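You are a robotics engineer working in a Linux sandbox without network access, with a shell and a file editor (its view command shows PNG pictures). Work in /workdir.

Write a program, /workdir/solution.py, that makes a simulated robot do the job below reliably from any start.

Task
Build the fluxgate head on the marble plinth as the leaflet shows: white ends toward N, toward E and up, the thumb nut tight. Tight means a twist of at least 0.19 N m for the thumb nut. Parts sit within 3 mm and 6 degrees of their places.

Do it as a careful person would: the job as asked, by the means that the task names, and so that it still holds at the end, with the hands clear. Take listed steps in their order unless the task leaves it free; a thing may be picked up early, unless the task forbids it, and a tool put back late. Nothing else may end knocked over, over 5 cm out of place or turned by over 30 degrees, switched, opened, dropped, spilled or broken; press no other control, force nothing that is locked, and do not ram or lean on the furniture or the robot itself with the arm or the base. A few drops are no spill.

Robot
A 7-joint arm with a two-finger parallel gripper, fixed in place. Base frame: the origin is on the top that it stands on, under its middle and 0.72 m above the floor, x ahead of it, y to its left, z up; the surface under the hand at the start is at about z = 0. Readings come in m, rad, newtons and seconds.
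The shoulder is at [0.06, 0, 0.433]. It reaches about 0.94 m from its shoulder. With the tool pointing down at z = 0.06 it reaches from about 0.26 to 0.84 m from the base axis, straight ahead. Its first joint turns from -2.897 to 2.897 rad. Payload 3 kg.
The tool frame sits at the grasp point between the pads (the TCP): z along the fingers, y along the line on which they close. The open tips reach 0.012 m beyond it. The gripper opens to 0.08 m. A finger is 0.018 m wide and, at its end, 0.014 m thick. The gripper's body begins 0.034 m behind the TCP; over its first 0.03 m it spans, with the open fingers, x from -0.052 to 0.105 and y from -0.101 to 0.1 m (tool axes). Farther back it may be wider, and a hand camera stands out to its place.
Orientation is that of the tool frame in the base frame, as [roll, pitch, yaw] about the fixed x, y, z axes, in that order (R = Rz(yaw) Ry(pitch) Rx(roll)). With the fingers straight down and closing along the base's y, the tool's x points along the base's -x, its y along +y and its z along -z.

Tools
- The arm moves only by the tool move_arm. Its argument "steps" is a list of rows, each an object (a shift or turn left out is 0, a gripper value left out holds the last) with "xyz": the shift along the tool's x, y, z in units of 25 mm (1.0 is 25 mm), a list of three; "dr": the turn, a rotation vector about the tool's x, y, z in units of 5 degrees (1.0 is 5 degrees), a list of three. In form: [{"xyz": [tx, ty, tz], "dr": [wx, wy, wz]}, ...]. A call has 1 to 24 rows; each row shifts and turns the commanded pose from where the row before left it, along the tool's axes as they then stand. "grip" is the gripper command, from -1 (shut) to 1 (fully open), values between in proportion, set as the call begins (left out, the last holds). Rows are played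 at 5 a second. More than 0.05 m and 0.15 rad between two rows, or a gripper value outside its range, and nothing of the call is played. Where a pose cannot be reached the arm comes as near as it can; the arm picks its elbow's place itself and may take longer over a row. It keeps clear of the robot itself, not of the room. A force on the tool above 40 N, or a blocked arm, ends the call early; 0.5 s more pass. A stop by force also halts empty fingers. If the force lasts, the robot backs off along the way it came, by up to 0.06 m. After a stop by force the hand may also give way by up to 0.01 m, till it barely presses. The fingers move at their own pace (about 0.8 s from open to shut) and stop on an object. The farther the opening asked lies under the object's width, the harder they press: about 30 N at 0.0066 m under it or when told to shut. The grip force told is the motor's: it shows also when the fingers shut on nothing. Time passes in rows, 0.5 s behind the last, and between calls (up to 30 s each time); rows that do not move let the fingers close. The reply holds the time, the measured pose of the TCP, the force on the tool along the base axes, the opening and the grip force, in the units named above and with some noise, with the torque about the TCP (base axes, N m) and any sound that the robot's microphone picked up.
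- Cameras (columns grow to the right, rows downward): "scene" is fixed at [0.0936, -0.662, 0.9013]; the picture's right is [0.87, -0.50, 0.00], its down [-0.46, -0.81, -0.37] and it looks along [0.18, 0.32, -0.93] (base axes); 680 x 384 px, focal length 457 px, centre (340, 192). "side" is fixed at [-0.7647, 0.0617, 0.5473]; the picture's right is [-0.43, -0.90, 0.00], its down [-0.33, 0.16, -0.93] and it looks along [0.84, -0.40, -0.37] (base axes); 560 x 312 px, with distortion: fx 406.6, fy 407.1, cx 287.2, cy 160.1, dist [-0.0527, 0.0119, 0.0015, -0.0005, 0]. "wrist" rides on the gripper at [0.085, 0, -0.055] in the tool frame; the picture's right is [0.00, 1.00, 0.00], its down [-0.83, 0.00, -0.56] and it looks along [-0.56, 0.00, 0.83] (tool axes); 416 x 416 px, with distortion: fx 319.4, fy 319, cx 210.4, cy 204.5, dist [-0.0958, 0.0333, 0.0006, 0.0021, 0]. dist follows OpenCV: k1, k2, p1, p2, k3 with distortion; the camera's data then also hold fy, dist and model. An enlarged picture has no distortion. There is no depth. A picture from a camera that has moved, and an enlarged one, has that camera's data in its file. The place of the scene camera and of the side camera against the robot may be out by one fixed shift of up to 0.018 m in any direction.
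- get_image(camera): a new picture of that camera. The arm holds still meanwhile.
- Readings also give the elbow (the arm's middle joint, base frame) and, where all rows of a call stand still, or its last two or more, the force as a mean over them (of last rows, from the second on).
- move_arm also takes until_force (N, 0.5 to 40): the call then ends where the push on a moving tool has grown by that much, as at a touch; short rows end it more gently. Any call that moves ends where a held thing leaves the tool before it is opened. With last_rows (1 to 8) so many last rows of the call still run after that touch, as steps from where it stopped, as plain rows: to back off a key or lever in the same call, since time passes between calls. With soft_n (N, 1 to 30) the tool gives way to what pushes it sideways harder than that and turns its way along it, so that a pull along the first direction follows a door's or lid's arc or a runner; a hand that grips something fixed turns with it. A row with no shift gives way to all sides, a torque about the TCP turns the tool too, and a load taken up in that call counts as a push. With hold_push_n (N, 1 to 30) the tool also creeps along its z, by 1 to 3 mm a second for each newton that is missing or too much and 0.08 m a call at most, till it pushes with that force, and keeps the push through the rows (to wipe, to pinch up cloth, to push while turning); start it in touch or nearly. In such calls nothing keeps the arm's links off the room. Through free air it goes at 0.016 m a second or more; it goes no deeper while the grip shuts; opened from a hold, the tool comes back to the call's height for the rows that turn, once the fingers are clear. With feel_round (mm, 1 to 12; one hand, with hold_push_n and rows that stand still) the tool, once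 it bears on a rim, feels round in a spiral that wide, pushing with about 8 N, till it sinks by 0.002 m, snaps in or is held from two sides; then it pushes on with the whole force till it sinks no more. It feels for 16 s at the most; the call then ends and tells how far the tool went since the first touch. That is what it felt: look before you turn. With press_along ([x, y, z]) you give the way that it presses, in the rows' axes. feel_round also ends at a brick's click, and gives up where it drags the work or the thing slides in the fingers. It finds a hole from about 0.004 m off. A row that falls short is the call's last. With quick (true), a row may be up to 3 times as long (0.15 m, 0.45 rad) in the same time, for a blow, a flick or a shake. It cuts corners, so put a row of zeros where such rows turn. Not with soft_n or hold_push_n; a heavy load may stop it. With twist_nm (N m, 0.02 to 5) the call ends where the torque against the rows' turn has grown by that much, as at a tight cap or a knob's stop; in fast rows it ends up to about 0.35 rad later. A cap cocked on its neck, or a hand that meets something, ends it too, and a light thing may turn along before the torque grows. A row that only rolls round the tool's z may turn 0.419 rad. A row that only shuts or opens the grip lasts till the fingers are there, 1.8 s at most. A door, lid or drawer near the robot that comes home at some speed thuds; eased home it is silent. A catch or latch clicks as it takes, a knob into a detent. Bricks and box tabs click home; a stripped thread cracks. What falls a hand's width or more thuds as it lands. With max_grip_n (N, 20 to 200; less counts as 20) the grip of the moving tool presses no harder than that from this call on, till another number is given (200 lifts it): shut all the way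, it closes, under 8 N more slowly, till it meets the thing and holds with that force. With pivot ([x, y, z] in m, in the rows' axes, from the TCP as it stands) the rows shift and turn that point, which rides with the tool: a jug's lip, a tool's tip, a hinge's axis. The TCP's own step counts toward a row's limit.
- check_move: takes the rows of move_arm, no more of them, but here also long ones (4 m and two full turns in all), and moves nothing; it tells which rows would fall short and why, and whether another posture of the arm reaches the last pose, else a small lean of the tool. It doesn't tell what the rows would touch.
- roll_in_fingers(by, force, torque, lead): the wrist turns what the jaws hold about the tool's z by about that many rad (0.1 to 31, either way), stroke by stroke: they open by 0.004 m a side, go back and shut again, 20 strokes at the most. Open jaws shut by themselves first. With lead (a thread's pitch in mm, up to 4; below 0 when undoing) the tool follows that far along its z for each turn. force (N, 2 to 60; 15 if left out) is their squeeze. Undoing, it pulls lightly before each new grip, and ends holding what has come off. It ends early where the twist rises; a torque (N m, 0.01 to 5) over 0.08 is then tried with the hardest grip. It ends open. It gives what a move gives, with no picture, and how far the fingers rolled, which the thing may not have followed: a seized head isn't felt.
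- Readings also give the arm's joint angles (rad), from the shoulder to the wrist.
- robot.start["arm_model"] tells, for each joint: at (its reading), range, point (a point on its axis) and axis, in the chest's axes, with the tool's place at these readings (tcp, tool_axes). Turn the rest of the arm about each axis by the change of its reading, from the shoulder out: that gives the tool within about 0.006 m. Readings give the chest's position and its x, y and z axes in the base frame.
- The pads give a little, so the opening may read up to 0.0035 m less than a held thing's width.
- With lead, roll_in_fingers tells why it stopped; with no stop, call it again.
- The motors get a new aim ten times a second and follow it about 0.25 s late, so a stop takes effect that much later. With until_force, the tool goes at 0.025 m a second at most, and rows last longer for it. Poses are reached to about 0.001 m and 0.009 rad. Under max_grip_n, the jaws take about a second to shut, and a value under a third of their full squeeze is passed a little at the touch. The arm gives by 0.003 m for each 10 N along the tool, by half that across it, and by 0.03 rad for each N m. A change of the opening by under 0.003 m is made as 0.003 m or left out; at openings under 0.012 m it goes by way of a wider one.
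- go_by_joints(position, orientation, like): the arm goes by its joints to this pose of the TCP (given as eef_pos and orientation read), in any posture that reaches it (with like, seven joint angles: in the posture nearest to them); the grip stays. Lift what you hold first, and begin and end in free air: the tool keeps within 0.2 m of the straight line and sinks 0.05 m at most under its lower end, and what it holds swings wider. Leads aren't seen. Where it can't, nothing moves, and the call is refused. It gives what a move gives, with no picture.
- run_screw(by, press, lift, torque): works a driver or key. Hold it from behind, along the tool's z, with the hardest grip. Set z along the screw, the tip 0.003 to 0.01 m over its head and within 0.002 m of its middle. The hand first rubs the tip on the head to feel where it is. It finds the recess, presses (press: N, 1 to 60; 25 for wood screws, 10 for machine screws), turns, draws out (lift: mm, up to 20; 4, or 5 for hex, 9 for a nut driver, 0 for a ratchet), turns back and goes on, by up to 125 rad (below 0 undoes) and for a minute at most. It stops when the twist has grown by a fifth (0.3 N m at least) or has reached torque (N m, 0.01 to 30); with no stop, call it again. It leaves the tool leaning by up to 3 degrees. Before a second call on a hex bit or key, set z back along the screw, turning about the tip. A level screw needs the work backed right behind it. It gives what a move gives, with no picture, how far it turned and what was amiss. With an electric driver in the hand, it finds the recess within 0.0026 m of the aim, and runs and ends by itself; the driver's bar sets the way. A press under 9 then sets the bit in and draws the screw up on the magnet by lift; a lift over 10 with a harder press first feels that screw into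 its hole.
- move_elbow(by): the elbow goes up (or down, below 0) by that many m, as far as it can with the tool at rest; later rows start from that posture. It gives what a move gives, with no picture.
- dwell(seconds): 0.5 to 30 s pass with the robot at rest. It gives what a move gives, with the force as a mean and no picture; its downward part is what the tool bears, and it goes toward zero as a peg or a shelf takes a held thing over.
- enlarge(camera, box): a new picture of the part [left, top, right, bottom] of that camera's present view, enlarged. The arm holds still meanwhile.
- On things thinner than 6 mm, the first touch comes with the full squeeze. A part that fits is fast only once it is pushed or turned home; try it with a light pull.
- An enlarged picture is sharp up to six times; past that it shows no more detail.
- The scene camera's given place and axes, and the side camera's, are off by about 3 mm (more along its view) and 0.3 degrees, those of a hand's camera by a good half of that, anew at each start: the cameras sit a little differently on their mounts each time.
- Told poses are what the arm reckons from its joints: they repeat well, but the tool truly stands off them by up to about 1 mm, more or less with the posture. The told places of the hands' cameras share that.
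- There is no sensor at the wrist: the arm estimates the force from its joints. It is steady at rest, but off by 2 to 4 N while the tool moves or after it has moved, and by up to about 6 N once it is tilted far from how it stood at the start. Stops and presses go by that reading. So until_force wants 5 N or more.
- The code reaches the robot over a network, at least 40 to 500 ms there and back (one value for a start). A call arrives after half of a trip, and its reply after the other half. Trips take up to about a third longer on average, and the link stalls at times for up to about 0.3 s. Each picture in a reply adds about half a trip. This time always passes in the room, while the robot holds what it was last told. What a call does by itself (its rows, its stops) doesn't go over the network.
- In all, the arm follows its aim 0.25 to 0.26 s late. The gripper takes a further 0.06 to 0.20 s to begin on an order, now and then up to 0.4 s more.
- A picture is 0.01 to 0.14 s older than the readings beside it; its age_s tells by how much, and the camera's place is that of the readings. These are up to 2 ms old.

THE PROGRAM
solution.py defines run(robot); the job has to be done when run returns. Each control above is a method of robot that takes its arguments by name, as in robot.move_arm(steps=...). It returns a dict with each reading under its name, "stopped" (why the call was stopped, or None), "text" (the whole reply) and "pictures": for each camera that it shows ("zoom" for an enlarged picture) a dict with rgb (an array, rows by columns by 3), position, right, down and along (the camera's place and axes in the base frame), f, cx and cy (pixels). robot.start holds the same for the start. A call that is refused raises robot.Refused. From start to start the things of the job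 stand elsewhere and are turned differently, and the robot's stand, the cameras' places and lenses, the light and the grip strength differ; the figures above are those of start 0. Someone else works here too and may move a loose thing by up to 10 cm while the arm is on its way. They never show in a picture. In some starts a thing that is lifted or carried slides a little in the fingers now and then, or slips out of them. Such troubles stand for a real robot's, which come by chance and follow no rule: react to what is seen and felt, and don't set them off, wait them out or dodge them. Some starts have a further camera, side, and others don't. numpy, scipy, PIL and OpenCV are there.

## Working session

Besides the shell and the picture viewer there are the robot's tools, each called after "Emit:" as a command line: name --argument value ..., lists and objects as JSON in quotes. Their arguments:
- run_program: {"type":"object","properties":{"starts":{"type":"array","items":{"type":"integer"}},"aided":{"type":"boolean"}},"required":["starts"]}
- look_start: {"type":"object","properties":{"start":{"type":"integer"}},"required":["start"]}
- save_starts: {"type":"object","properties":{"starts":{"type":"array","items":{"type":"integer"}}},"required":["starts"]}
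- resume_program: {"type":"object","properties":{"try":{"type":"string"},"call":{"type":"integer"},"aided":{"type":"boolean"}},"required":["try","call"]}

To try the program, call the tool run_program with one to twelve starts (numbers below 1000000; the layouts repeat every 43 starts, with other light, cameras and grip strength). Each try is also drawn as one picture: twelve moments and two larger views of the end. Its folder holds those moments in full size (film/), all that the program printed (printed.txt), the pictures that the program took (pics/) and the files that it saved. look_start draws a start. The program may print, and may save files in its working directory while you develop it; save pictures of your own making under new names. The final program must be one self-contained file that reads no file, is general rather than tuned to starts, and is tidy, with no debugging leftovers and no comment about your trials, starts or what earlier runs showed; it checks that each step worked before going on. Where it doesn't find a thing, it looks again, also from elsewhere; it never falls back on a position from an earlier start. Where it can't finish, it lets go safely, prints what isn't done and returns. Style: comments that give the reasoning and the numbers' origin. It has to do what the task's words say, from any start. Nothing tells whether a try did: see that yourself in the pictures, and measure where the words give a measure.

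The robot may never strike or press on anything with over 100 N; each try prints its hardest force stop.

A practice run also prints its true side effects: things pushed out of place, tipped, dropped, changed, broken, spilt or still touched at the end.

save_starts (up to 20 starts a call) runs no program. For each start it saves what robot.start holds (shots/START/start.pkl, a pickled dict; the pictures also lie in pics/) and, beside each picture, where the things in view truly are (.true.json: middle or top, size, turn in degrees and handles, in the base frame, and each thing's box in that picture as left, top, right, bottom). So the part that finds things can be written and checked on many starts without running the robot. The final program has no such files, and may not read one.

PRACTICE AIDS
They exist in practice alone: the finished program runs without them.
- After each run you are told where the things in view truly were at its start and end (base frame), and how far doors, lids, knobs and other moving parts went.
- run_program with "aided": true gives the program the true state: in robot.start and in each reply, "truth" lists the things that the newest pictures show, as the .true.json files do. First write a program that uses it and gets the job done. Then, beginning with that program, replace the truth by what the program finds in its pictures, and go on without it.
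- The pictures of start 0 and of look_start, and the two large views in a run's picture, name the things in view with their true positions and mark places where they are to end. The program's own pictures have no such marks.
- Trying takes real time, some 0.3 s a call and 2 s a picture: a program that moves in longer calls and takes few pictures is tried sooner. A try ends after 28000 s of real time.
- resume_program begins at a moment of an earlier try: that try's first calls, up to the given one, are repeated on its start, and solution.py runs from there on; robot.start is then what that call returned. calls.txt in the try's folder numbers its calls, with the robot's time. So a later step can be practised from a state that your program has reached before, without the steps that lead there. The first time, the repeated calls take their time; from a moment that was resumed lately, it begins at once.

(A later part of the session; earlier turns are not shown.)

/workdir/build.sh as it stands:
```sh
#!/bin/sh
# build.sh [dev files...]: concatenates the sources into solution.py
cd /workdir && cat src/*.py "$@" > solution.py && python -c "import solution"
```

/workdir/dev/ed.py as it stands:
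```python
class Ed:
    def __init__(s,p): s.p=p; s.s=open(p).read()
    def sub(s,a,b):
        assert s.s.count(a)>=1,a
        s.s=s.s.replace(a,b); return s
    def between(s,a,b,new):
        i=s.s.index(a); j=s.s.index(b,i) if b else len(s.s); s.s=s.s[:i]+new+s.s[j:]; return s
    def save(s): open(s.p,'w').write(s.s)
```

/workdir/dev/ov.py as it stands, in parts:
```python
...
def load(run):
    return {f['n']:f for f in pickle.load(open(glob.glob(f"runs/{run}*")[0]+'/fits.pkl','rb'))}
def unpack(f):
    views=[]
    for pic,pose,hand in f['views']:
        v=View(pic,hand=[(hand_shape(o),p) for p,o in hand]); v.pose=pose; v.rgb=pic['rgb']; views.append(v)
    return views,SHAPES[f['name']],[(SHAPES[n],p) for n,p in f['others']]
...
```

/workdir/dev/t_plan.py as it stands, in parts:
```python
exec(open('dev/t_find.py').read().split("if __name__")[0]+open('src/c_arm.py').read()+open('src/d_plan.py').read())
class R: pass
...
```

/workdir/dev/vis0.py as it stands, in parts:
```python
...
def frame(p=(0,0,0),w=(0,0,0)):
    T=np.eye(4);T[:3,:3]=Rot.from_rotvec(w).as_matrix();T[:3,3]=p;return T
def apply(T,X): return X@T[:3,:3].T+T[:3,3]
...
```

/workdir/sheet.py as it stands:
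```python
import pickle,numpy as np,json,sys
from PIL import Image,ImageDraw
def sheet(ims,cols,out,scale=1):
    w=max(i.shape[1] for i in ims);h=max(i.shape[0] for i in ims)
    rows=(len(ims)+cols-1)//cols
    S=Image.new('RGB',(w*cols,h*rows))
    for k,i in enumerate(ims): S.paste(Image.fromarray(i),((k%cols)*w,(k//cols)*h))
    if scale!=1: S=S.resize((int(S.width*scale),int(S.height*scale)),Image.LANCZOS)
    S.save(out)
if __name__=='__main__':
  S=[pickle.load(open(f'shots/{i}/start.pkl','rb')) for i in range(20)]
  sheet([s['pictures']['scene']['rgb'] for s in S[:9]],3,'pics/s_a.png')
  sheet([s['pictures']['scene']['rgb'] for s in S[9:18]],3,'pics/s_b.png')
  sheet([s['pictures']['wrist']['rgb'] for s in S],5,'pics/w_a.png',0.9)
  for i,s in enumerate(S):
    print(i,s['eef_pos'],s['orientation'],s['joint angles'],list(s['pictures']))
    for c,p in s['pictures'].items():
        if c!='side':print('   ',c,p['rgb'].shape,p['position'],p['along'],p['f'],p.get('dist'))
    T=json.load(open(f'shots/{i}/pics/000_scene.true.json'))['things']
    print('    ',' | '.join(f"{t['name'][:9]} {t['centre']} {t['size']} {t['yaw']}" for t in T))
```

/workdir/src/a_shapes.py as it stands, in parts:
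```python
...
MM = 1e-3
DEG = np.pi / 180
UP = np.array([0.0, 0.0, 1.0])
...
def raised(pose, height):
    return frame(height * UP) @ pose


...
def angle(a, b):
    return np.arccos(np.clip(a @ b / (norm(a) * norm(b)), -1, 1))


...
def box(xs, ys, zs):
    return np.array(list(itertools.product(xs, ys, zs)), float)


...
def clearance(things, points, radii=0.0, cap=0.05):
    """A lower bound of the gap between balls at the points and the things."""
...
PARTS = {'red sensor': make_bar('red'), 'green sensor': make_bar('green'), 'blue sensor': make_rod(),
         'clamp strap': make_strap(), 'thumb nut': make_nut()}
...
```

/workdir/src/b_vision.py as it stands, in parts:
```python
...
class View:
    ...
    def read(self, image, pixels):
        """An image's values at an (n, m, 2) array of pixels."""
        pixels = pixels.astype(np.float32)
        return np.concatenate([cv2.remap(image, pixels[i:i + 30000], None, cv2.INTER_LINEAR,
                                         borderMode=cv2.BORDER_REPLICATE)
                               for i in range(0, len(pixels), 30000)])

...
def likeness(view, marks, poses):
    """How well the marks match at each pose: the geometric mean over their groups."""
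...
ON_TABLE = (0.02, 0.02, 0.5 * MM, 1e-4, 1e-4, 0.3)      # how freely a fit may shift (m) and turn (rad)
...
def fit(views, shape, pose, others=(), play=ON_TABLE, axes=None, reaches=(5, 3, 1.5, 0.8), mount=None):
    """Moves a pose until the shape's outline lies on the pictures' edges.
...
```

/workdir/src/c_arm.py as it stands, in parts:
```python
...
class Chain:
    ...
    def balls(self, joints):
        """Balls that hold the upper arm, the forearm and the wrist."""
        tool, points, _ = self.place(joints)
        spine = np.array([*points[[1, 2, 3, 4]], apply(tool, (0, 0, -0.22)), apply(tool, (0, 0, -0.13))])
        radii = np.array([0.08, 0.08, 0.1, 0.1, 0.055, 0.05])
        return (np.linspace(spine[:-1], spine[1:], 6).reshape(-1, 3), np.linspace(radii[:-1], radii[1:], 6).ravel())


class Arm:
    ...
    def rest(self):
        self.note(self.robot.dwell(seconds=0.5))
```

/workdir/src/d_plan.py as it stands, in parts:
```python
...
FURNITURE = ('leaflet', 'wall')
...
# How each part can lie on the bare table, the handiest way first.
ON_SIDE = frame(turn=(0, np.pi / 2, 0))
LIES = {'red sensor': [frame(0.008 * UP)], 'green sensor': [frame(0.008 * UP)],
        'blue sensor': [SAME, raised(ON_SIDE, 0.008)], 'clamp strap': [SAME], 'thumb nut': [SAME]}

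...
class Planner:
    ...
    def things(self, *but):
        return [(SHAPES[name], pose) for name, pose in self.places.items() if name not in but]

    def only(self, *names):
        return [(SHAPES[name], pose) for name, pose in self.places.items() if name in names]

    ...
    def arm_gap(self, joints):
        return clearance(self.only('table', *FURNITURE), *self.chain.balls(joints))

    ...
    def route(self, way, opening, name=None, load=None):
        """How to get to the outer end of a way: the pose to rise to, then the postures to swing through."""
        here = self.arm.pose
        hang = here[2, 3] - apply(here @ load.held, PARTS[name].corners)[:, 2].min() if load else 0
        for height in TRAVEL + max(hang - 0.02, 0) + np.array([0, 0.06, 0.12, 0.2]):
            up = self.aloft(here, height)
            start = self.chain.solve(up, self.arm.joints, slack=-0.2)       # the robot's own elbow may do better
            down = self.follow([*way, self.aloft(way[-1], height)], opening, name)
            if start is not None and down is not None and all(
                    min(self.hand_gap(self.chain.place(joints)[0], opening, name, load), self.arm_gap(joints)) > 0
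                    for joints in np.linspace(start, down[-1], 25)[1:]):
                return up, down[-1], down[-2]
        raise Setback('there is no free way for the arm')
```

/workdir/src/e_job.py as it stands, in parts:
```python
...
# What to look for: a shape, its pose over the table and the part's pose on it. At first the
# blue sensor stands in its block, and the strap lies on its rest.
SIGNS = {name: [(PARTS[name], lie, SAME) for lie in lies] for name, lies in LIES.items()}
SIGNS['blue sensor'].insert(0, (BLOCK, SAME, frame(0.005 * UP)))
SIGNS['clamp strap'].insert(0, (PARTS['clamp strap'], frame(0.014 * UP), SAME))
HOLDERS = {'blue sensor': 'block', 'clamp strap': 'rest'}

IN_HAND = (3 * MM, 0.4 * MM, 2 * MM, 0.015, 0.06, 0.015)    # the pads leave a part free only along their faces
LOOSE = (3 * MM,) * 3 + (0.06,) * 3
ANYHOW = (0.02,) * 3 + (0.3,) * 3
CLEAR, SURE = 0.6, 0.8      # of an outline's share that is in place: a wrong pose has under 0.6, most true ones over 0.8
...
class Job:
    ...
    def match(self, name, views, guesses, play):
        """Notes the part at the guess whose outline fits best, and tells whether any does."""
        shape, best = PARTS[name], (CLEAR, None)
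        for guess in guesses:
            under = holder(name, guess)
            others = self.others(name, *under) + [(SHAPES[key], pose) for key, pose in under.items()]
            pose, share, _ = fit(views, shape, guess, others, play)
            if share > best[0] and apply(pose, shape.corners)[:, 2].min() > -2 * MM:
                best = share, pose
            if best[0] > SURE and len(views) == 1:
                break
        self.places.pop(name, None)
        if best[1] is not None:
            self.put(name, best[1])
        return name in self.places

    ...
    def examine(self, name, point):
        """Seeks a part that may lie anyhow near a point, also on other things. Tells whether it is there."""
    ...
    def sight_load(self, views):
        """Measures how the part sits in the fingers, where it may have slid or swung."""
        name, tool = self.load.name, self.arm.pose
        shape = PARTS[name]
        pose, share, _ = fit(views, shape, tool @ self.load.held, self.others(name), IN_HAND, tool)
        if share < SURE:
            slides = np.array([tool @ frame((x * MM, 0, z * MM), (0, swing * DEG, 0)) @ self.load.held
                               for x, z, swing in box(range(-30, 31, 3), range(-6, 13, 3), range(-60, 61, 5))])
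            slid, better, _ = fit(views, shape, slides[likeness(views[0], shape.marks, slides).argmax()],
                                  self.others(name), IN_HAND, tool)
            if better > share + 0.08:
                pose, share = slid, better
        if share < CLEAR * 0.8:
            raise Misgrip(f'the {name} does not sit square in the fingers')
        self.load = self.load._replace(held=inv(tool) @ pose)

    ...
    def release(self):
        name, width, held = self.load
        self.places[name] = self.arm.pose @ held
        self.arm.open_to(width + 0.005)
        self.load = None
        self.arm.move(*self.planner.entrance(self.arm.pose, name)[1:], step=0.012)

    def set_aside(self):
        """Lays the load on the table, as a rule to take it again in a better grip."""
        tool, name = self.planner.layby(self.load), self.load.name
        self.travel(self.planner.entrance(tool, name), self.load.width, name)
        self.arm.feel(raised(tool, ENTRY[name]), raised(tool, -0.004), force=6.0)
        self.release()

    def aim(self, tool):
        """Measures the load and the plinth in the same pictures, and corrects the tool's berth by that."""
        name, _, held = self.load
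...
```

```bash
cd /workdir; grep -v -E "fit#|^candid|^spot" runs/024_start44/trace.txt | grep -v "^swing.*w=0.0[78]" | cut -c1-200 | sed -n 3,64p; echo; grep -v -E "fit#|^swing|^candid|^spot" runs/025_start49/trace.txt | cut -c1-170 | sed -n 3,40p
```

```text
examine === thumb nut True real 638s
find === thumb nut True real 638s
choose thumb nut cost 38.9 [813.4, 85.5, 15.7] yaw 0.0 tilt 35.0 x -0 o 0.04
can_follow True
open_to 0.040 f=0.1 t=653.5 [770.7, 85.5, 76.9] yaw -0.1 tilt 35.1 F=[-0.7, 1.8, 0.2] w=0.0403 
play err [4.7, -1.9, 10.1] t=656.3 [803.2, 83.6, 47.0] yaw -0.2 tilt 35.9 F=[-0.3, 1.3, 1.5] w=0.0403 stopped in row 2: the arm was blocked (forearm on something outside); the commanded pose is now th
play err [-0.9, 0.7, -1.3] t=657.4 [769.5, 86.2, 75.8] yaw -0.1 tilt 35.1 F=[-0.4, 1.8, 1.0] w=0.0403 
!! pick: the hand did not get through: stopped in row 2: the arm was blocked (forearm on something outside); the commanded pose is now the measured one
Once more: the hand did not get through: stopped in row 2: the arm was blocked (forearm on something outside); the commanded pose is now the measured one.
play err [0.1, 0.1, -0.1] t=660.0 [769.2, 85.6, 159.9] yaw -0.2 tilt 34.9 F=[-0.8, 3.0, 0.2] w=0.0403 
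swing dq 0.01 q [-1.3, -0.3, -0.0, 2.6, 0.0, 0.8, 0.0] t=664.2 [183.2, -400.7, 340.0] yaw 107.0 tilt 0.1 F=[0.0, 1.0, 0.7] w=0.0403 
open_to 0.080 f=0.0 t=667.0 [183.7, -401.0, 340.0] yaw 107.3 tilt 0.1 F=[0.0, 0.8, 0.5] w=0.08 
match thumb nut [813.7, 85.4, 12.9] yaw 178.4 tilt 1.1
examine === thumb nut True real 699s
find === thumb nut True real 699s
choose thumb nut cost 38.3 [813.5, 85.4, 15.6] yaw -15.0 tilt 35.0 x 0 o 0.04
can_follow True
open_to 0.040 f=0.0 t=697.0 [771.6, 96.1, 77.0] yaw -15.1 tilt 35.0 F=[-0.6, 2.1, 1.3] w=0.04 
play err [-1.2, 0.9, 4.1] t=699.8 [797.9, 90.2, 41.0] yaw -15.1 tilt 35.0 F=[-0.5, 1.4, 0.4] w=0.04 stopped in row 2: the arm was blocked (forearm on something outside); the commanded pose is now the 
play err [-0.2, 0.2, -1.2] t=700.9 [771.8, 96.7, 75.9] yaw -15.1 tilt 35.0 F=[0.6, 2.1, 1.0] w=0.04 
!! pick: the hand did not get through: stopped in row 2: the arm was blocked (forearm on something outside); the commanded pose is now the measured one
Once more: the hand did not get through: stopped in row 2: the arm was blocked (forearm on something outside); the commanded pose is now the measured one.
play err [0.1, 0.4, 0.3] t=703.5 [772.2, 97.1, 160.3] yaw -15.1 tilt 34.9 F=[0.5, 0.9, 0.3] w=0.04 
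swing dq 0.01 q [-1.3, -0.2, -0.0, 2.6, -0.0, 0.8, 0.0] t=708.8 [184.7, -401.2, 340.0] yaw 107.3 tilt 0.1 F=[-0.6, 1.6, 1.8] w=0.04 
open_to 0.080 f=0.1 t=711.4 [184.8, -401.2, 340.1] yaw 107.3 tilt 0.1 F=[-0.5, 1.7, 1.8] w=0.08 
match thumb nut [813.1, 85.3, 13.1] yaw 179.1 tilt 1.5
examine === thumb nut True real 761s
find === thumb nut True real 761s
choose thumb nut cost 38.8 [813.3, 85.4, 15.8] yaw -30.0 tilt 35.0 x -0 o 0.04
can_follow True
open_to 0.040 f=0.0 t=741.7 [776.7, 106.8, 77.0] yaw -29.9 tilt 35.0 F=[0.9, 1.9, 1.1] w=0.04 
play err [-0.2, -0.4, 0.2] t=744.3 [800.2, 92.4, 37.3] yaw -29.9 tilt 35.0 F=[-1.1, 1.5, 1.2] w=0.04 
match thumb nut [813.3, 86.0, 13.0] yaw -176.9 tilt 1.5
play err [0.2, 0.3, 0.5] t=746.6 [802.8, 92.7, 34.3] yaw -30.4 tilt 35.0 F=[-0.7, 1.9, 1.3] w=0.04 
play err [-0.3, 0.0, -0.8] t=749.0 [813.2, 86.1, 15.0] yaw -29.9 tilt 35.0 F=[0.0, 2.0, 1.3] w=0.04 
open_to 0.000 f=31.5 t=750.7 [813.3, 86.2, 15.1] yaw -29.9 tilt 35.0 F=[0.3, 2.0, 1.4] w=0.0249 
play err [-0.0, -0.3, -0.1] t=752.1 [813.5, 85.8, 35.7] yaw -29.9 tilt 35.0 F=[0.0, 2.1, 0.0] w=0.0249 
play err [0.2, 0.3, -0.5] t=753.8 [786.4, 102.1, 80.3] yaw -29.9 tilt 34.9 F=[-0.9, 1.8, -0.1] w=0.0249 
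sight_load held [-0.6, -0.2, 1.81] x [-0.815, 0.082, -0.574] z [-0.577, -0.025, 0.816]
pick === thumb nut  real 793s
play err [-0.1, -0.2, 0.4] t=757.9 [786.3, 101.6, 160.4] yaw -30.0 tilt 34.9 F=[0.4, 1.1, -0.4] w=0.0249 
swing dq 0.04 q [0.3, 0.4, 0.0, 2.4, 1.0, 0.6, -2.4] t=763.4 [496.2, 176.0, 160.4] yaw -74.9 tilt 30.1 F=[0.6, 0.9, 0.3] w=0.0246 
swing dq 0.03 q [0.3, 0.6, 0.0, 2.3, 1.2, 0.6, -2.6] t=764.6 [496.7, 176.5, 85.6] yaw -74.7 tilt 30.3 F=[-0.3, 0.0, 0.1] w=0.0246 
play err [1.8, -1.6, 3.4] t=777.1 [497.6, 175.1, 18.1] yaw -74.7 tilt 29.7 F=[-1.0, -0.2, 1.3] w=0.0244 stopped in row 4: the force on the tool changed by as much as was asked; the commanded pose now 
open_to 0.031 f=0.0 t=778.7 [497.1, 175.6, 18.0] yaw -74.7 tilt 29.7 F=[-0.6, 0.2, 1.2] w=0.0304 
play err [-0.3, -0.4, 0.5] t=780.8 [496.8, 175.2, 85.5] yaw -74.7 tilt 29.7 F=[0.4, 0.9, -0.1] w=0.0304 
set_aside ===   real 832s
choose thumb nut cost 20.5 [495.6, 184.0, 19.1] yaw -76.3 tilt 45.0 x 5 o 0.04
play err [-0.7, 0.1, 0.1] t=782.4 [496.1, 175.3, 160.1] yaw -74.8 tilt 29.6 F=[-0.8, 0.1, 0.3] w=0.0304 
swing dq 0.01 q [0.7, 0.5, 0.0, 2.1, -0.8, 1.1, -0.5] t=786.8 [483.7, 235.2, 160.4] yaw -76.2 tilt 45.2 F=[-0.9, 3.2, 0.8] w=0.0304 
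swing dq 0.02 q [0.7, 0.8, -0.0, 2.0, -0.9, 1.0, -0.4] t=788.1 [483.1, 235.6, 71.6] yaw -76.2 tilt 45.3 F=[-0.9, 2.5, 1.4] w=0.0304 
match thumb nut [493.3, 197.0, -0.1] yaw 9.0 tilt 0.0
choose thumb nut cost 0.0 [493.3, 197.0, 14.9] yaw -75.0 tilt 0.0 x 0 o 0.04
play err [0.0, -0.4, 0.0] t=793.2 [483.2, 235.1, 160.0] yaw -76.1 tilt 45.1 F=[0.0, 3.4, -0.2] w=0.0304 
swing dq 0.01 q [0.4, 0.3, -0.0, 2.5, 0.0, 0.3, -1.4] t=796.0 [492.9, 197.0, 160.2] yaw -75.2 tilt 0.1 F=[-0.7, 1.8, 0.8] w=0.0304 
swing dq 0.01 q [0.4, 0.6, 0.0, 2.4, 0.0, 0.2, -1.4] t=797.2 [493.5, 196.9, 89.9] yaw -75.1 tilt 0.2 F=[-0.4, 2.3, 1.8] w=0.0304 
can_follow True
open_to 0.040 f=0.1 t=799.0 [493.4, 196.9, 89.9] yaw -75.2 tilt 0.1 F=[-0.3, 2.2, 1.9] w=0.0394 
play err [-0.2, 0.1, -0.2] t=801.6 [493.1, 197.1, 40.7] yaw -74.7 tilt 0.2 F=[0.3, 1.4, 1.0] w=0.0394 
match thumb nut None
match thumb nut [494.0, 193.0, -0.1] yaw -2.7 tilt 0.0
play err [0.4, 0.1, -0.5] t=804.3 [494.4, 193.1, 36.4] yaw -75.0 tilt 0.4 F=[-0.6, 1.6, 1.1] w=0.0394 

examine === blue sensor True real 558s
find === blue sensor True real 558s
choose blue sensor cost 27.3 [646.8, 124.1, 15.3] yaw -103.6 tilt 12.0 x -7 o 0.08
can_follow True
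open_to 0.080 f=0.1 t=418.6 [643.4, 108.5, 88.5] yaw -103.7 tilt 12.1 F=[0.2, -0.6, 1.4] w=0.0796 
play err [-0.5, 0.2, 0.1] t=421.2 [645.0, 119.0, 40.9] yaw -103.3 tilt 12.0 F=[-0.8, -0.3, 0.4] w=0.0796 
match blue sensor [610.8, 138.3, 7.9] yaw -7.2 tilt 90.0
play err [0.3, 0.1, -0.4] t=423.5 [645.7, 120.2, 36.4] yaw -103.8 tilt 12.0 F=[-0.7, -0.6, 0.3] w=0.0796 
play err [0.1, -0.5, 0.6] t=425.8 [646.6, 124.0, 15.9] yaw -103.8 tilt 12.0 F=[0.2, 0.9, 0.6] w=0.0796 
open_to 0.000 f=30.6 t=427.4 [646.7, 124.1, 16.0] yaw -103.3 tilt 12.0 F=[0.0, 1.4, 0.8] w=0.0751 
play err [-0.0, 0.4, -0.3] t=428.8 [646.5, 124.9, 35.0] yaw -103.8 tilt 12.0 F=[2.1, 0.8, -0.5] w=0.0751 
play err [-0.8, -0.1, 0.4] t=430.6 [643.0, 113.3, 89.5] yaw -103.6 tilt 12.0 F=[0.9, 0.5, -0.7] w=0.0751 
sight_load held [-4.76, 37.61, 9.83] x [-0.803, -0.016, 0.595] z [0.015, -1.0, -0.007]
pick === blue sensor  real 614s
play err [0.4, -0.3, 0.3] t=439.1 [643.4, 112.9, 160.3] yaw -103.3 tilt 12.0 F=[0.9, 0.1, -0.2] w=0.0751 
play err [-0.1, 1.1, 3.7] t=458.4 [503.2, -192.2, 16.7] yaw -103.6 tilt 6.6 F=[0.4, 0.3, 2.0] w=0.0751 stopped in row 16: the force on the tool changed by as much as was 
open_to 0.081 f=0.1 t=460.1 [502.3, -192.1, 16.8] yaw -103.6 tilt 6.6 F=[0.4, 0.3, 1.7] w=0.08 
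play err [0.2, 0.1, -0.2] t=462.5 [502.5, -192.0, 102.6] yaw -103.6 tilt 6.6 F=[0.9, 0.9, 0.1] w=0.08 
set_aside ===   real 676s
choose blue sensor cost 14.3 [531.9, -194.2, 16.0] yaw 165.5 tilt 45.0 x -4 o 0.03
play err [-0.2, 0.0, -0.1] t=465.1 [502.3, -192.0, 159.9] yaw -103.6 tilt 6.6 F=[1.6, 0.2, -0.7] w=0.08 
match blue sensor [467.8, -176.9, 7.7] yaw 76.0 tilt 90.0
choose blue sensor cost 14.3 [531.9, -192.9, 16.0] yaw 166.0 tilt 45.0 x -4 o 0.03
can_follow True
open_to 0.030 f=0.0 t=475.5 [582.8, -207.4, 69.0] yaw 165.7 tilt 45.1 F=[1.8, -0.9, 1.7] w=0.0296 
play err [0.2, -0.6, 0.2] t=478.2 [549.9, -197.9, 34.6] yaw 166.1 tilt 45.1 F=[2.2, 1.1, 1.1] w=0.0296 
match blue sensor [467.7, -176.8, 7.7] yaw 76.1 tilt 90.0
play err [0.4, 0.2, -0.5] t=480.4 [547.2, -196.3, 31.1] yaw 165.6 tilt 45.1 F=[2.8, 1.3, 1.0] w=0.0296 
play err [-0.6, -0.3, 0.4] t=482.7 [531.2, -193.1, 16.4] yaw 166.1 tilt 44.6 F=[3.2, 0.3, 0.7] w=0.0296 
open_to 0.000 f=31.5 t=484.6 [531.2, -193.0, 16.4] yaw 166.1 tilt 44.6 F=[3.0, 0.1, 0.6] w=0.0147 
play err [0.2, 0.4, -0.4] t=486.1 [532.0, -192.4, 35.6] yaw 166.2 tilt 45.0 F=[3.0, 1.1, 0.6] w=0.0147 
play err [-0.2, -0.7, 0.3] t=487.7 [569.3, -202.9, 75.2] yaw 165.7 tilt 44.9 F=[2.2, 0.9, 0.5] w=0.0147 
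sight_load held [40.5, 0.96, 52.58] x [-0.703, 0.01, 0.711] z [-0.711, -0.012, -0.703]
pick === blue sensor  real 720s
play err [0.0, 0.2, -0.6] t=491.6 [569.3, -202.6, 159.4] yaw 165.7 tilt 44.9 F=[1.6, 0.9, 0.6] w=0.0147 
sight_load held [41.17, 0.56, 52.74] x [-0.693, 0.007, 0.721] z [-0.721, -0.01, -0.692]
Traceback (most recent call last):
  File "solution.py", line 1726, in run
```

View /workdir/runs/024_start44/film.png

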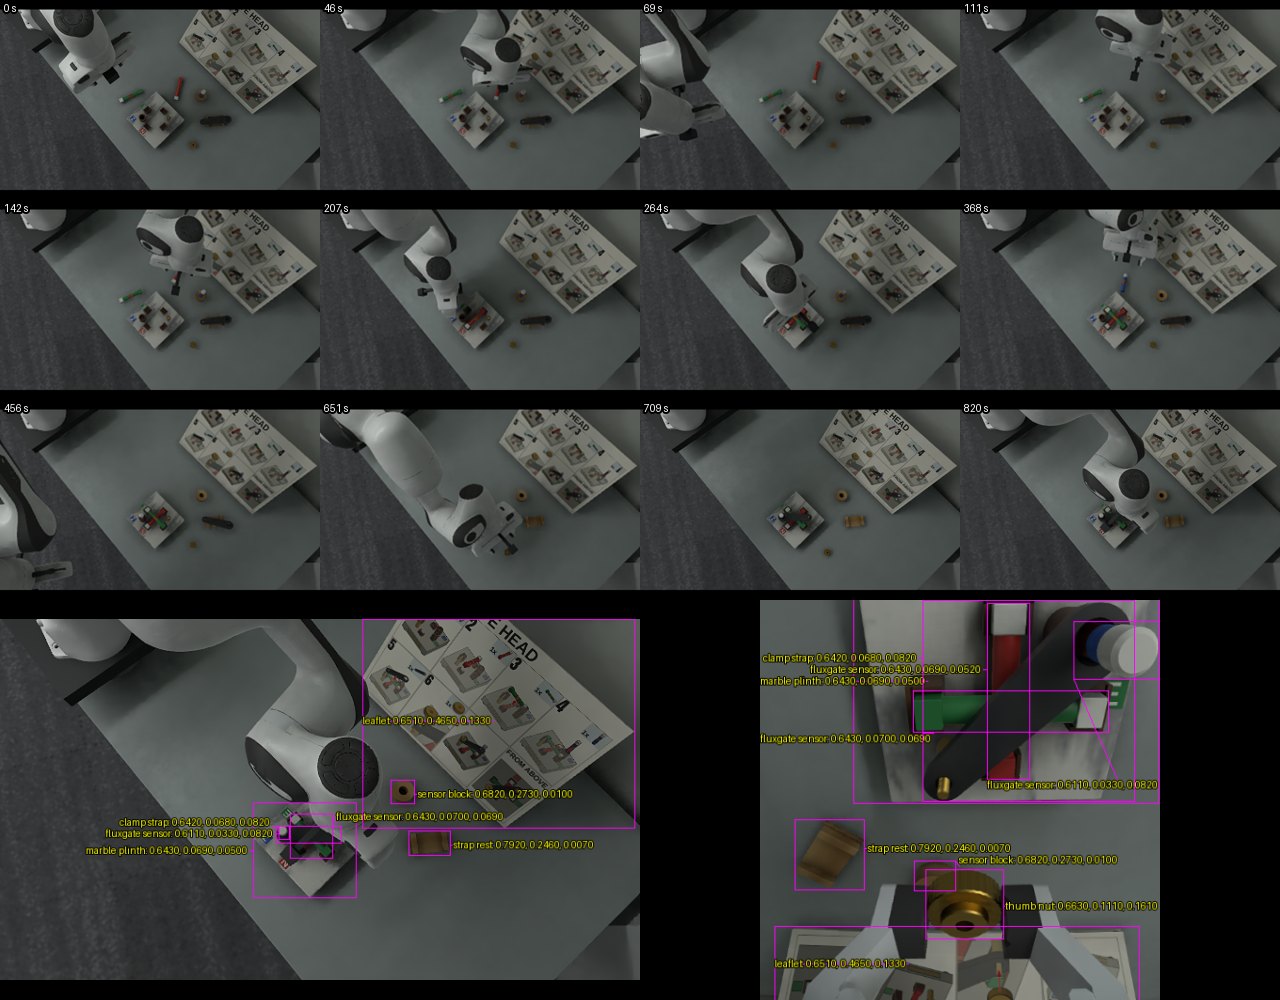

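```bash
cd /workdir; n=$(grep -n "^set_aside" runs/024_start44/trace.txt | cut -d: -f1); tail -n +$n runs/024_start44/trace.txt | grep -E "fit#|sight_load|candid" | cut -c1-150; ids=$(tail -n +$n runs/024_start44/trace.txt | grep -E "fit#.*thumb" | sed 's/.*fit#\([0-9]*\).*/\1:0/' | tr '\n' ' '); echo $ids; python dev/ov.py 024_start44 $ids
```

```text
candidates thumb nut 1.00@[493, 197, 0]
   fit#142 thumb nut share 0.07 [493.7, 178.1, 16.8] yaw 117.9 tilt 64.9 d [-3.7, 1.6, -0.0]
   fit#143 thumb nut share 0.75 [493.3, 197.0, -0.1] yaw 9.0 tilt 0.0 d [0.3, 0.4, -0.1]
candidates thumb nut 1.00@[494, 195, 0]
   fit#144 thumb nut share 0.59 [493.8, 193.2, -0.3] yaw 11.2 tilt 0.0 d [0.5, -3.8, -0.2]
   fit#145 thumb nut share 0.53 [493.9, 193.1, -0.2] yaw 0.1 tilt 0.0 d [0.3, -1.5, -0.2]
candidates thumb nut 1.00@[494, 195, 0]
   fit#146 thumb nut share 0.67 [493.8, 193.1, -0.2] yaw 8.4 tilt 0.0 d [0.5, -3.9, -0.1]
   fit#147 thumb nut share 0.79 [494.0, 193.0, -0.1] yaw -2.7 tilt 0.0 d [-0.1, -2.0, -0.1]
   fit#148 thumb nut share 0.63 [494.0, 194.1, 72.6] yaw 105.9 tilt 1.2 d [-0.1, 1.5, -1.6]
   fit#149 thumb nut share 0.27 [486.5, 220.5, 65.9] yaw 106.0 tilt 35.6 d [-0.6, 1.9, 1.3]
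sight_load held [-0.95, -0.25, 17.02] x [-1.0, 0.015, -0.021] z [0.021, 0.002, -1.0]
   fit#150 thumb nut share 0.73 [663.1, 109.1, 152.5] yaw 94.5 tilt 0.4 d [0.1, 0.6, -0.2]
   fit#151 thumb nut share 0.38 [662.6, 110.8, 157.7] yaw 94.5 tilt 26.4 d [-0.1, -3.1, 2.3]
sight_load held [-1.5, -0.43, 17.25] x [-1.0, 0.015, -0.027] z [0.027, 0.003, -1.0]
   fit#152 plinth share 0.35 [632.9, 68.8, -0.2] yaw -175.3 tilt 0.0 d [1.0, -3.2, -0.2]
   fit#153 plinth share 0.32 [647.2, 79.2, -0.1] yaw 175.9 tilt 0.0 d [-1.2, -4.3, -0.1]
   fit#154 plinth share 0.27 [654.7, 55.8, -0.0] yaw 162.5 tilt 0.0 d [-0.3, 2.6, -0.0]
142:0 143:0 144:0 145:0 146:0 147:0 148:0 149:0 150:0 151:0
```

View /workdir/pics/v.png

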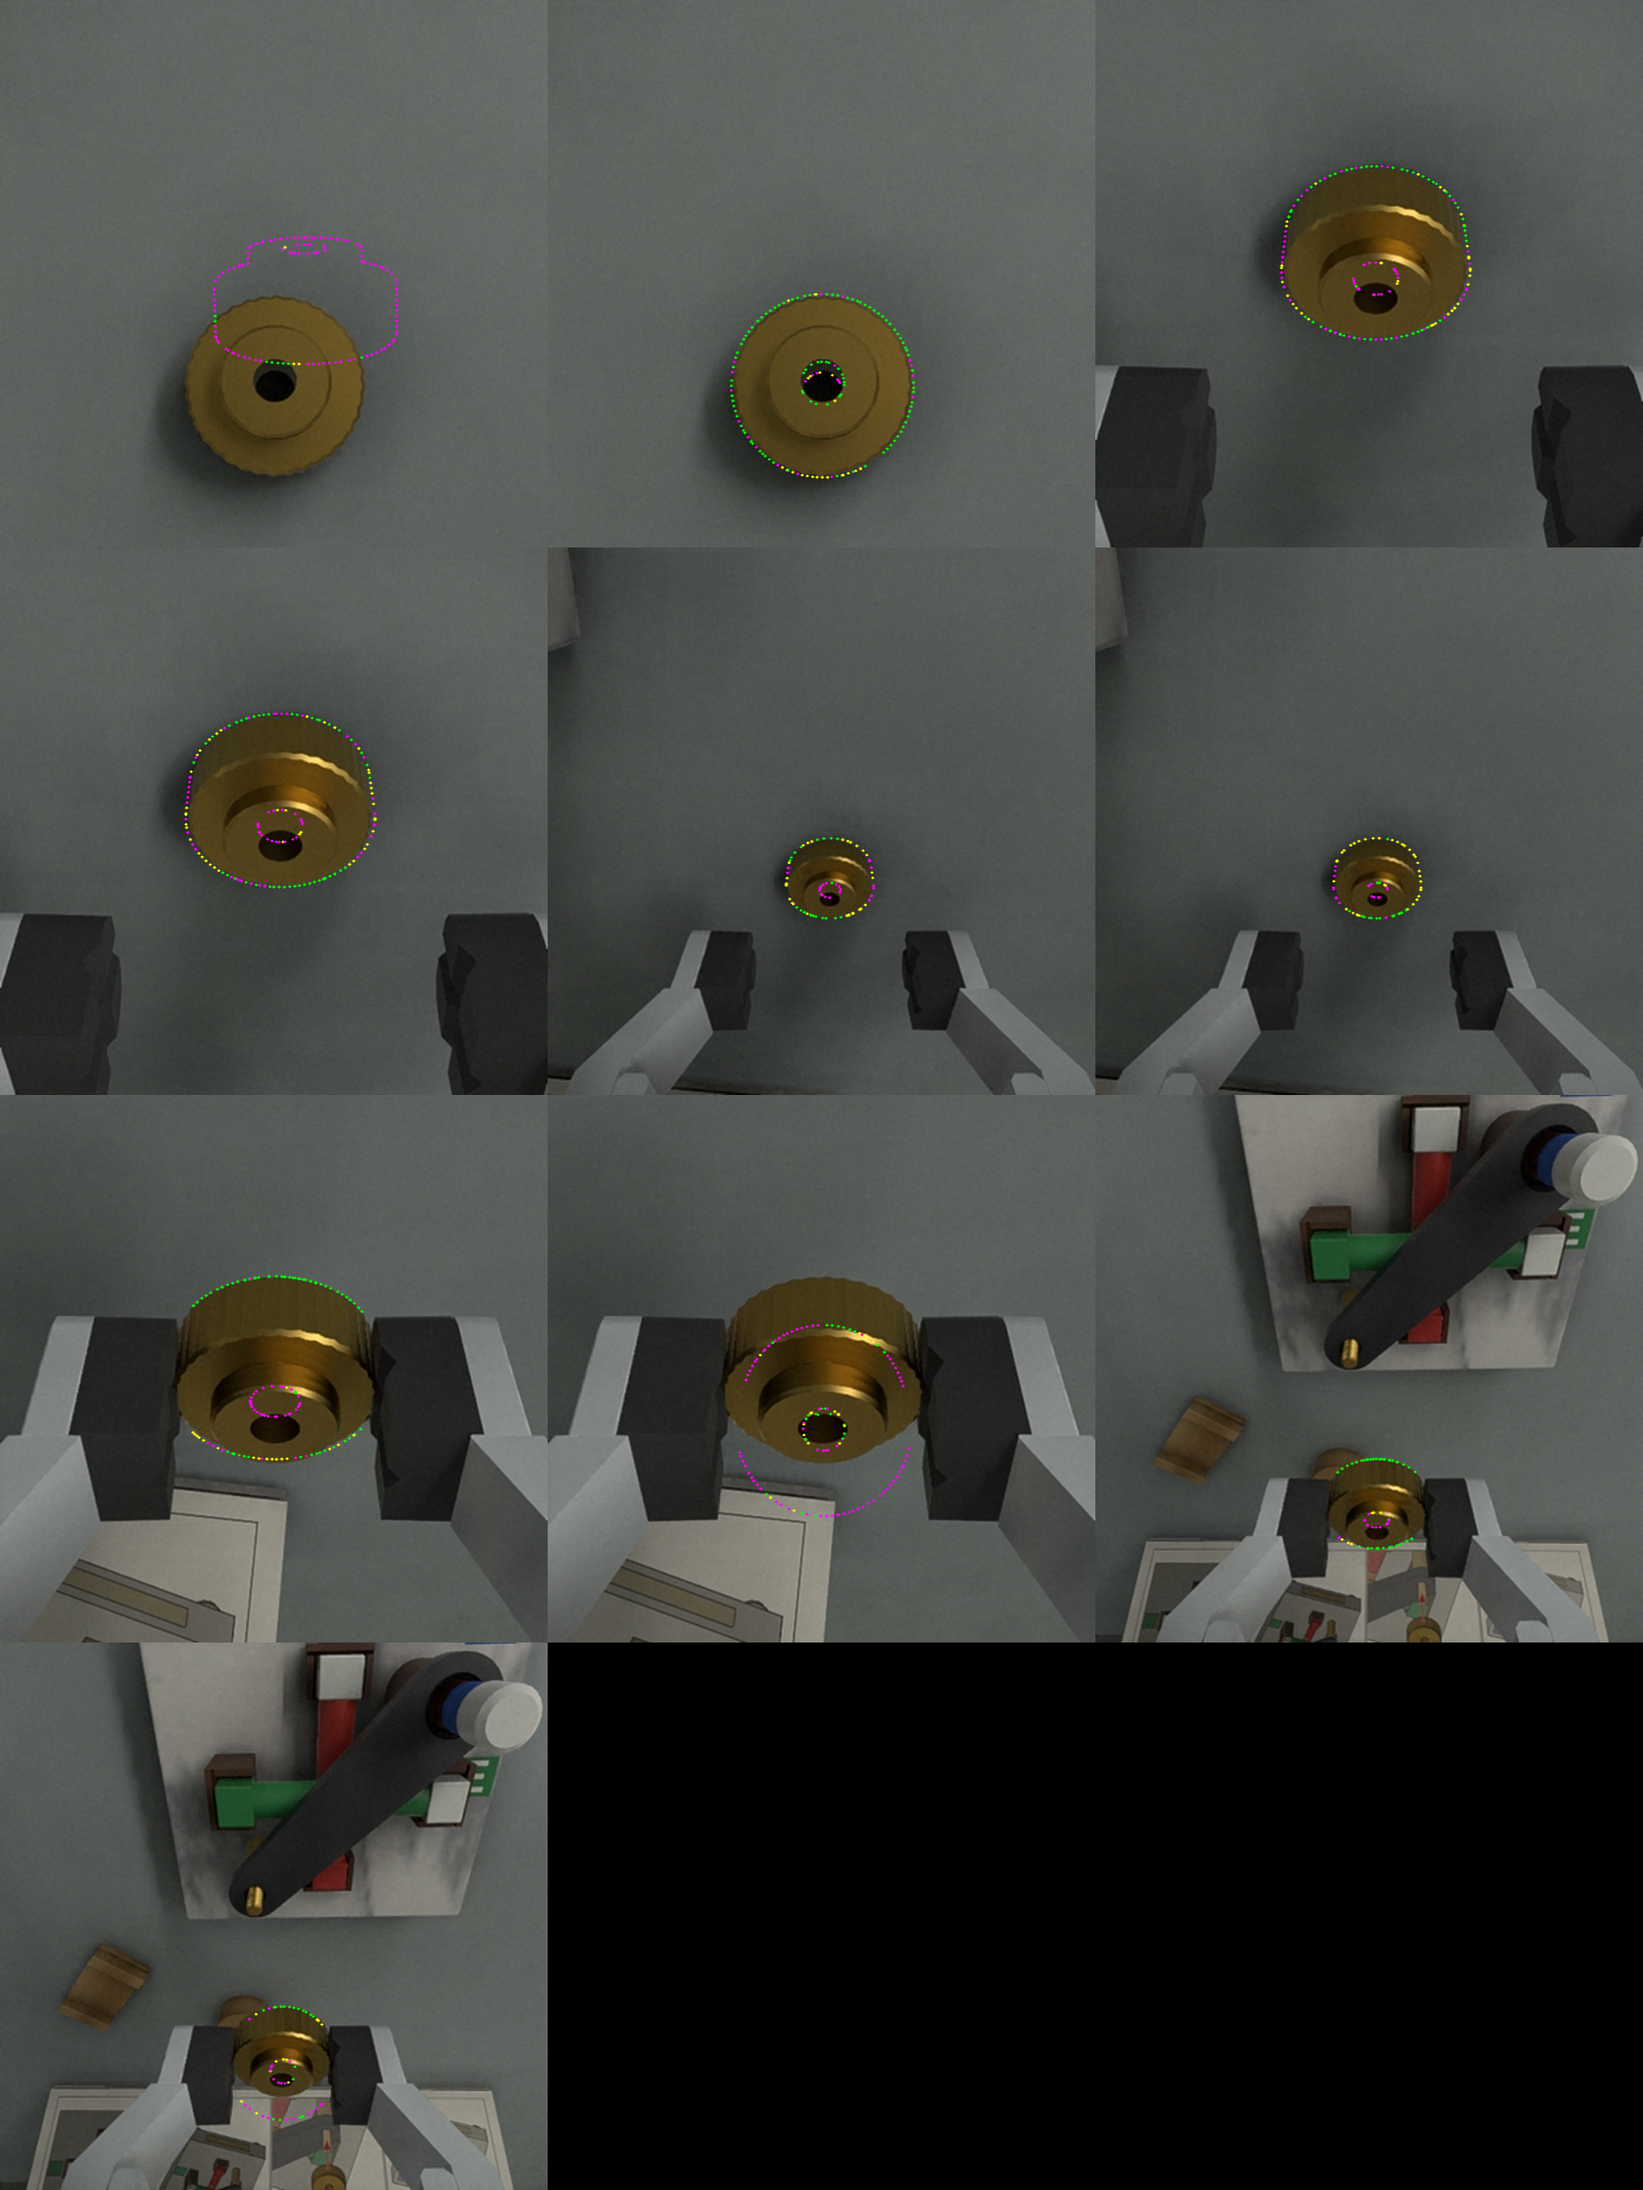

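```bash
cd /workdir; ls runs/*/fits.pkl | wc -l; cat > dev/t_flip.py <<'E'
exec(open('dev/ov.py').read().split("if __name__")[0])
FL=frame((0,0,0.017),(np.pi,0,0))
for p in sorted(glob.glob('runs/02[04]*/fits.pkl')):
    out=[]
    for f in pickle.load(open(p,'rb')):
        if f['name']!='thumb nut' or f['result'][1]<0.5 or len(f['views'])>2: continue
        views,shape,others=unpack(f); play=f['a'][0] if f['a'] else ON_TABLE
        if play==LOOSE or play==ANYHOW: continue
        g=f['result'][0]@FL
        if play==ON_TABLE: g=raised(g,-apply(g,shape.corners)[:,2].min())
        s=fit(views,shape,g,others,*f['a'],**f['k'])[1]
        out.append(f"{'T' if play==ON_TABLE else 'H'}{'' if f['result'][0][2,2]>0 else '-'}{f['result'][1]*100:.0f}/{s*100:.0f}")
    print(p.split('/')[1],' '.join(out),flush=True)
E
python dev/t_flip.py
```

```text
29
020_start10 T92/53 T95/37 H95/57 H92/65 H99/54
020_start12 T86/56 T93/59 H98/79 T96/74 T91/61 H97/57 H89/37 H92/51
020_start15 T93/69 T88/55 H99/59 H95/58 H98/54
020_start16 T94/75 T92/59 H98/57 H97/49 H99/52
020_start17 T91/66 T93/52 H99/57 H93/47 H98/53
020_start18 T92/60 T96/47 H96/55 H92/48 H98/52
020_start19 T94/63 T94/50 H97/55 H89/53 H97/54
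020_start3 T92/64 T93/49 H94/55 H99/54 H98/56
020_start50 T90/54 T91/36 H95/65 T89/50 T92/40 H93/63 T90/59 T100/40 T88/52 T95/46 T93/49 T96/23 H95/30 H97/54 H97/53
020_start56 T92/66 T92/35 H96/62 H93/48 H96/47
020_start6 T84/49 T86/45 H93/55 H94/51 H97/50
020_start9 T81/62 T91/51 H97/76 T96/66 T89/56 H98/59 H94/60 H95/57
024_start44 T-82/50 H-76/66 T75/86 T59/96 T53/92 T67/97 T79/95 H63/96 H73/91
```

```bash
cd /workdir; python dev/t_plan.py 0 1 2 3 4 5 6 7 8 9 > /tmp/plan_a0.txt 2>&1 & cd /workdir; python dev/t_plan.py 10 11 12 13 14 15 16 17 18 19 > /tmp/plan_b0.txt 2>&1; wait; cat > /tmp/e3.py <<'E'
import sys; sys.path.insert(0,'dev')
from ed import Ed
e=Ed('src/d_plan.py')
e.sub("apply(here @ load.held, PARTS[name].corners)","apply(here @ load.held, PARTS[load.name].corners)")
e.sub("clearance(self.only('table', *FURNITURE), *self.chain.balls(joints))","clearance(self.things('stand'), *self.chain.balls(joints))")
e.sub('''ON_SIDE = frame(turn=(0, np.pi / 2, 0))
''','').sub("raised(ON_SIDE, 0.008)","frame(0.008 * UP, (0, np.pi / 2, 0))")
e.save()
e=Ed('src/e_job.py')
e.sub('''# blue sensor stands in its block, and the strap lies on its rest.
''','''# blue sensor stands in its block, and the strap lies on its rest. A fallen nut may lie on its disc.
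FLIP = frame(0.017 * UP, (np.pi, 0, 0))     # turns the nut over about the middle of its disc
''')
e.sub('''HOLDERS = {''','''SIGNS['thumb nut'].append((PARTS['thumb nut'], frame(-0.004 * UP), FLIP))
HOLDERS = {''')
e.sub("if best[0] > SURE and len(views) == 1:\n","if best[0] > SURE and len(views) == 1 and name != 'thumb nut':      # that looks much the same upside down\n")
e.between("        pose, share, _ = fit(views, shape, tool @ self.load.held,","        if share < CLEAR * 0.8",'''        pose, share, _ = fit(views, shape, tool @ self.load.held, self.others(name), IN_HAND, tool)
        guesses = [pose @ FLIP] if name == 'thumb nut' else []
        if share < SURE:
            slides = np.array([tool @ frame((x * MM, 0, z * MM), (0, swing * DEG, 0)) @ self.load.held
                               for x, z, swing in box(range(-30, 31, 3), range(-6, 13, 3), range(-60, 61, 5))])
            guesses.append(slides[likeness(views[0], shape.marks, slides).argmax()])
        for guess in guesses:
            other, better, _ = fit(views, shape, guess, self.others(name), IN_HAND, tool)
            if better > share + 0.08:
                pose, share = other, better
''')
e.sub('''raised(tool, -0.004), force=6.0)
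        self.release()
''','''raised(tool, -0.004), force=6.0)
        self.release()
        if all(angle(self.places[name][2, :3], lie[2, :3]) > 10 * DEG for lie in LIES[name]):     # it tips or rolls
            self.examine(name, apply(self.places[name], PARTS[name].middle))
''')
e.save()
E
python /tmp/e3.py; python dev/t_plan.py 0 1 2 3 4 5 6 7 8 9 > /tmp/plan_a1.txt 2>&1 & cd /workdir; python dev/t_plan.py 10 11 12 13 14 15 16 17 18 19 > /tmp/plan_b1.txt 2>&1; wait; cat /tmp/plan_a1.txt /tmp/plan_b1.txt; echo DIFF; diff <(cat /tmp/plan_?0.txt | sed 's/ [0-9]*s//g') <(cat /tmp/plan_?1.txt| sed 's/ [0-9]*s//g')
```

```text
 0 | red ok c0.4 p6 r0 x0 k0 g20 1s 0s 2s 0s 7s
 1 | red ok c2.0 p0 r0 x-0 k20 g7 4s | gre ok c2.0 p0 r0 x0 k-20 g6 5s 2s 3s 5s
 2 | red ok c4.6 p-24 r0 x0 k-30 g8 7s 2s 2s 0s | thu RE c0.8 p-12 r0 x-0 k0 g19 1s
 3 0s | gre ok c0.4 p6 r0 x0 k0 g50 2s 2s | cla ok c9.8 p35 r0 x44 k45 g20 5s 5s
 4 | red ok c1.4 p-6 r0 x-0 k-10 g9 12s | gre ok c0.4 p-6 r0 x0 k0 g13 3s 3s 0s 13s
 5 1s 0s 2s | cla ok c2.3 p35 r0 x-0 k0 g23 0s 8s
 6 | red ok c0.4 p6 r0 x0 k0 g6 5s | gre ok c0.4 p6 r0 x0 k0 g27 3s 2s 0s 8s
 7 | red ok c0.4 p6 r0 x0 k0 g6 8s 0s 2s 0s | thu RE c0.4 p-6 r0 x0 k0 g20 5s
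 8 1s | gre ok c0.8 p12 r0 x0 k0 g48 2s 2s 0s 5s
 9 | red RE c2.7 p0 r0 x41 k0 g5 5s | gre ok c0.8 p0 r0 x12 k0 g20 3s 2s 0s | thu RE c0.8 p12 r0 x-0 k0 g16 2s
10 | red RE c2.6 p-24 r0 x0 k-10 g9 7s | gre ok c1.0 p0 r0 x-0 k-10 g8 9s 2s 0s 6s
11 3s | gre ok c0.4 p6 r0 x0 k0 g50 1s 2s | cla ok c0.4 p-6 r0 x-0 k0 g42 0s 5s
12 | red ok c0.4 p6 r0 x-0 k0 g10 3s 1s 2s 0s | thu RE c0.8 p-12 r0 x-0 k0 g32 1s
13 | red ok c8.4 p-24 r0 x-12 k60 g10 9s 2s 2s | cla ok c0.4 p6 r0 x-0 k0 g45 1s 4s
14 0s | gre ok c0.4 p6 r0 x-0 k0 g17 1s 2s 0s 6s
15 | red ok c0.4 p6 r0 x-0 k0 g4 1s | gre ok c2.4 p6 r8 x0 k0 g21 2s 2s 0s 5s
16 0s | gre ok c2.0 p0 r8 x0 k0 g23 8s 2s 0s 5s
17 | red ok c0.4 p6 r0 x0 k0 g33 2s | gre ok c2.0 p0 r8 x-0 k0 g11 8s 2s 1s 8s
18 4s 2s 2s 0s 12s
19 0s 0s 2s 0s 5s
DIFF
```

```bash
cd /workdir; ./build.sh dev/hooks.py dev/resume021.py
```

```text
(no output)
```

Emit:
resume_program --try "021_start44" --call 346

```text
start 44: the program ran to its end; ended at 941 s after 165 calls; force stops 0; side effects: none; picture: runs/026_start44/film.png
truly, at the start (base frame, m): marble plinth middle [0.643, 0.069, 0.05], turned -176.0 degrees; fluxgate sensor middle [0.602, 0.222, 0.008], turned -54.0 degrees; fluxgate sensor middle [0.503, 0.055, 0.008], turned -103.0 degrees; fluxgate sensor middle [0.682, 0.271, 0.043], turned 3.0 degrees; clamp strap middle [0.793, 0.248, 0.019], turned 56.0 degrees; thumb nut middle [0.807, 0.12, 0.007], turned -94.0 degrees; sensor block middle [0.682, 0.271, 0.01], turned 3.0 degrees
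truly, at the end (base frame, m): marble plinth middle [0.641, 0.071, 0.05], turned -174.0 degrees; fluxgate sensor middle [0.641, 0.071, 0.052], turned -84.0 degrees; fluxgate sensor middle [0.641, 0.071, 0.069], turned -174.0 degrees; fluxgate sensor middle [0.611, 0.033, 0.082], turned -156.0 degrees; clamp strap middle [0.64, 0.069, 0.082], turned -129.0 degrees; thumb nut middle [0.671, 0.108, 0.098], turned 25.0 degrees; sensor block middle [0.682, 0.273, 0.01], turned 0.0 degrees; strap rest middle [0.792, 0.246, 0.007], turned 56.0 degrees; leaflet middle [0.651, 0.465, 0.133], turned 3.0 degrees
examine === thumb nut True real 46s
Once more: the hand did not get through: stopped in row 4: the held thing left the tool; the commanded pose is now the m
examine === thumb nut True real 141s
examine === thumb nut True real 260s
set_aside ===   real 260s
examine === thumb nut True real 365s
set_aside ===   real 365s
Once more: the plinth was not where it had been.
Not done: thumb nut.
real 496s
```

Emit:
resume_program --try "021_start49" --call 216

```text
start 49: the program ran to its end; ended at 567 s after 101 calls; force stops 0; side effects: none; picture: runs/027_start49/film.png
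truly, at the start (base frame, m): marble plinth middle [0.467, -0.044, 0.05], turned 1.0 degrees; fluxgate sensor middle [0.33, -0.184, 0.008], turned 151.0 degrees; fluxgate sensor middle [0.275, -0.03, 0.008], turned 43.0 degrees; fluxgate sensor middle [0.603, 0.097, 0.043], turned 7.0 degrees; clamp strap middle [0.659, -0.161, 0.019], turned 67.0 degrees; thumb nut middle [0.586, 0.029, 0.007], turned -36.0 degrees; leaflet middle [0.486, 0.246, 0.133], turned -1.0 degrees; sensor block middle [0.603, 0.097, 0.01], turned 7.0 degrees; strap rest middle [0.658, -0.163, 0.007], turned 67.0 degrees
truly, at the end (base frame, m): marble plinth middle [0.467, -0.044, 0.05], turned 1.0 degrees; fluxgate sensor middle [0.467, -0.045, 0.052], turned 91.0 degrees; fluxgate sensor middle [0.468, -0.044, 0.069], turned 2.0 degrees; fluxgate sensor middle [0.501, -0.009, 0.082], turned 80.0 degrees; clamp strap middle [0.659, -0.161, 0.019], turned 67.0 degrees; thumb nut middle [0.586, 0.029, 0.007], turned -36.0 degrees; sensor block middle [0.603, 0.097, 0.01], turned 7.0 degrees; leaflet middle [0.485, 0.246, 0.133], turned -1.0 degrees; strap rest middle [0.658, -0.163, 0.007], turned 67.0 degrees
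examine === blue sensor True real 29s
examine === blue sensor True real 125s
set_aside ===   real 125s
Once more: the plinth was not where it had been.
Not done: clamp strap, thumb nut.
real 254s
```

Emit:
resume_program --try "021_start54" --call 84

```text
start 54: the program ran to its end; ended at 405 s after 113 calls; force stops 0; side effects: none; picture: runs/028_start54/film.png
truly, at the start (base frame, m): marble plinth middle [0.569, 0.142, 0.05], turned -82.0 degrees; fluxgate sensor middle [0.499, -0.037, 0.008], turned -171.0 degrees; fluxgate sensor middle [0.355, 0.0, 0.008], turned -67.0 degrees; fluxgate sensor middle [0.765, 0.06, 0.043], turned 25.0 degrees; clamp strap middle [0.82, 0.187, 0.019], turned 60.0 degrees; thumb nut middle [0.632, -0.072, 0.007], turned 0.0 degrees
truly, at the end (base frame, m): marble plinth middle [0.569, 0.142, 0.05], turned -82.0 degrees; fluxgate sensor middle [0.569, 0.142, 0.052], turned 8.0 degrees; fluxgate sensor middle [0.355, 0.0, 0.008], turned -67.0 degrees; fluxgate sensor middle [0.765, 0.06, 0.043], turned 25.0 degrees; clamp strap middle [0.82, 0.187, 0.019], turned 60.0 degrees; thumb nut middle [0.632, -0.072, 0.007], turned 0.0 degrees; leaflet middle [0.522, 0.373, 0.133], turned 1.0 degrees; sensor block middle [0.765, 0.06, 0.01], turned 25.0 degrees; strap rest middle [0.819, 0.185, 0.007], turned 60.0 degrees
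examine === red sensor True real 175s
Once more: the fingers met something on the way to the red sensor.
examine === red sensor True real 265s
examine === red sensor True real 374s
set_aside ===   real 374s
Once more: the plinth was not where it had been.
Not done: green sensor, blue sensor, clamp strap, thumb nut.
real 454s
```

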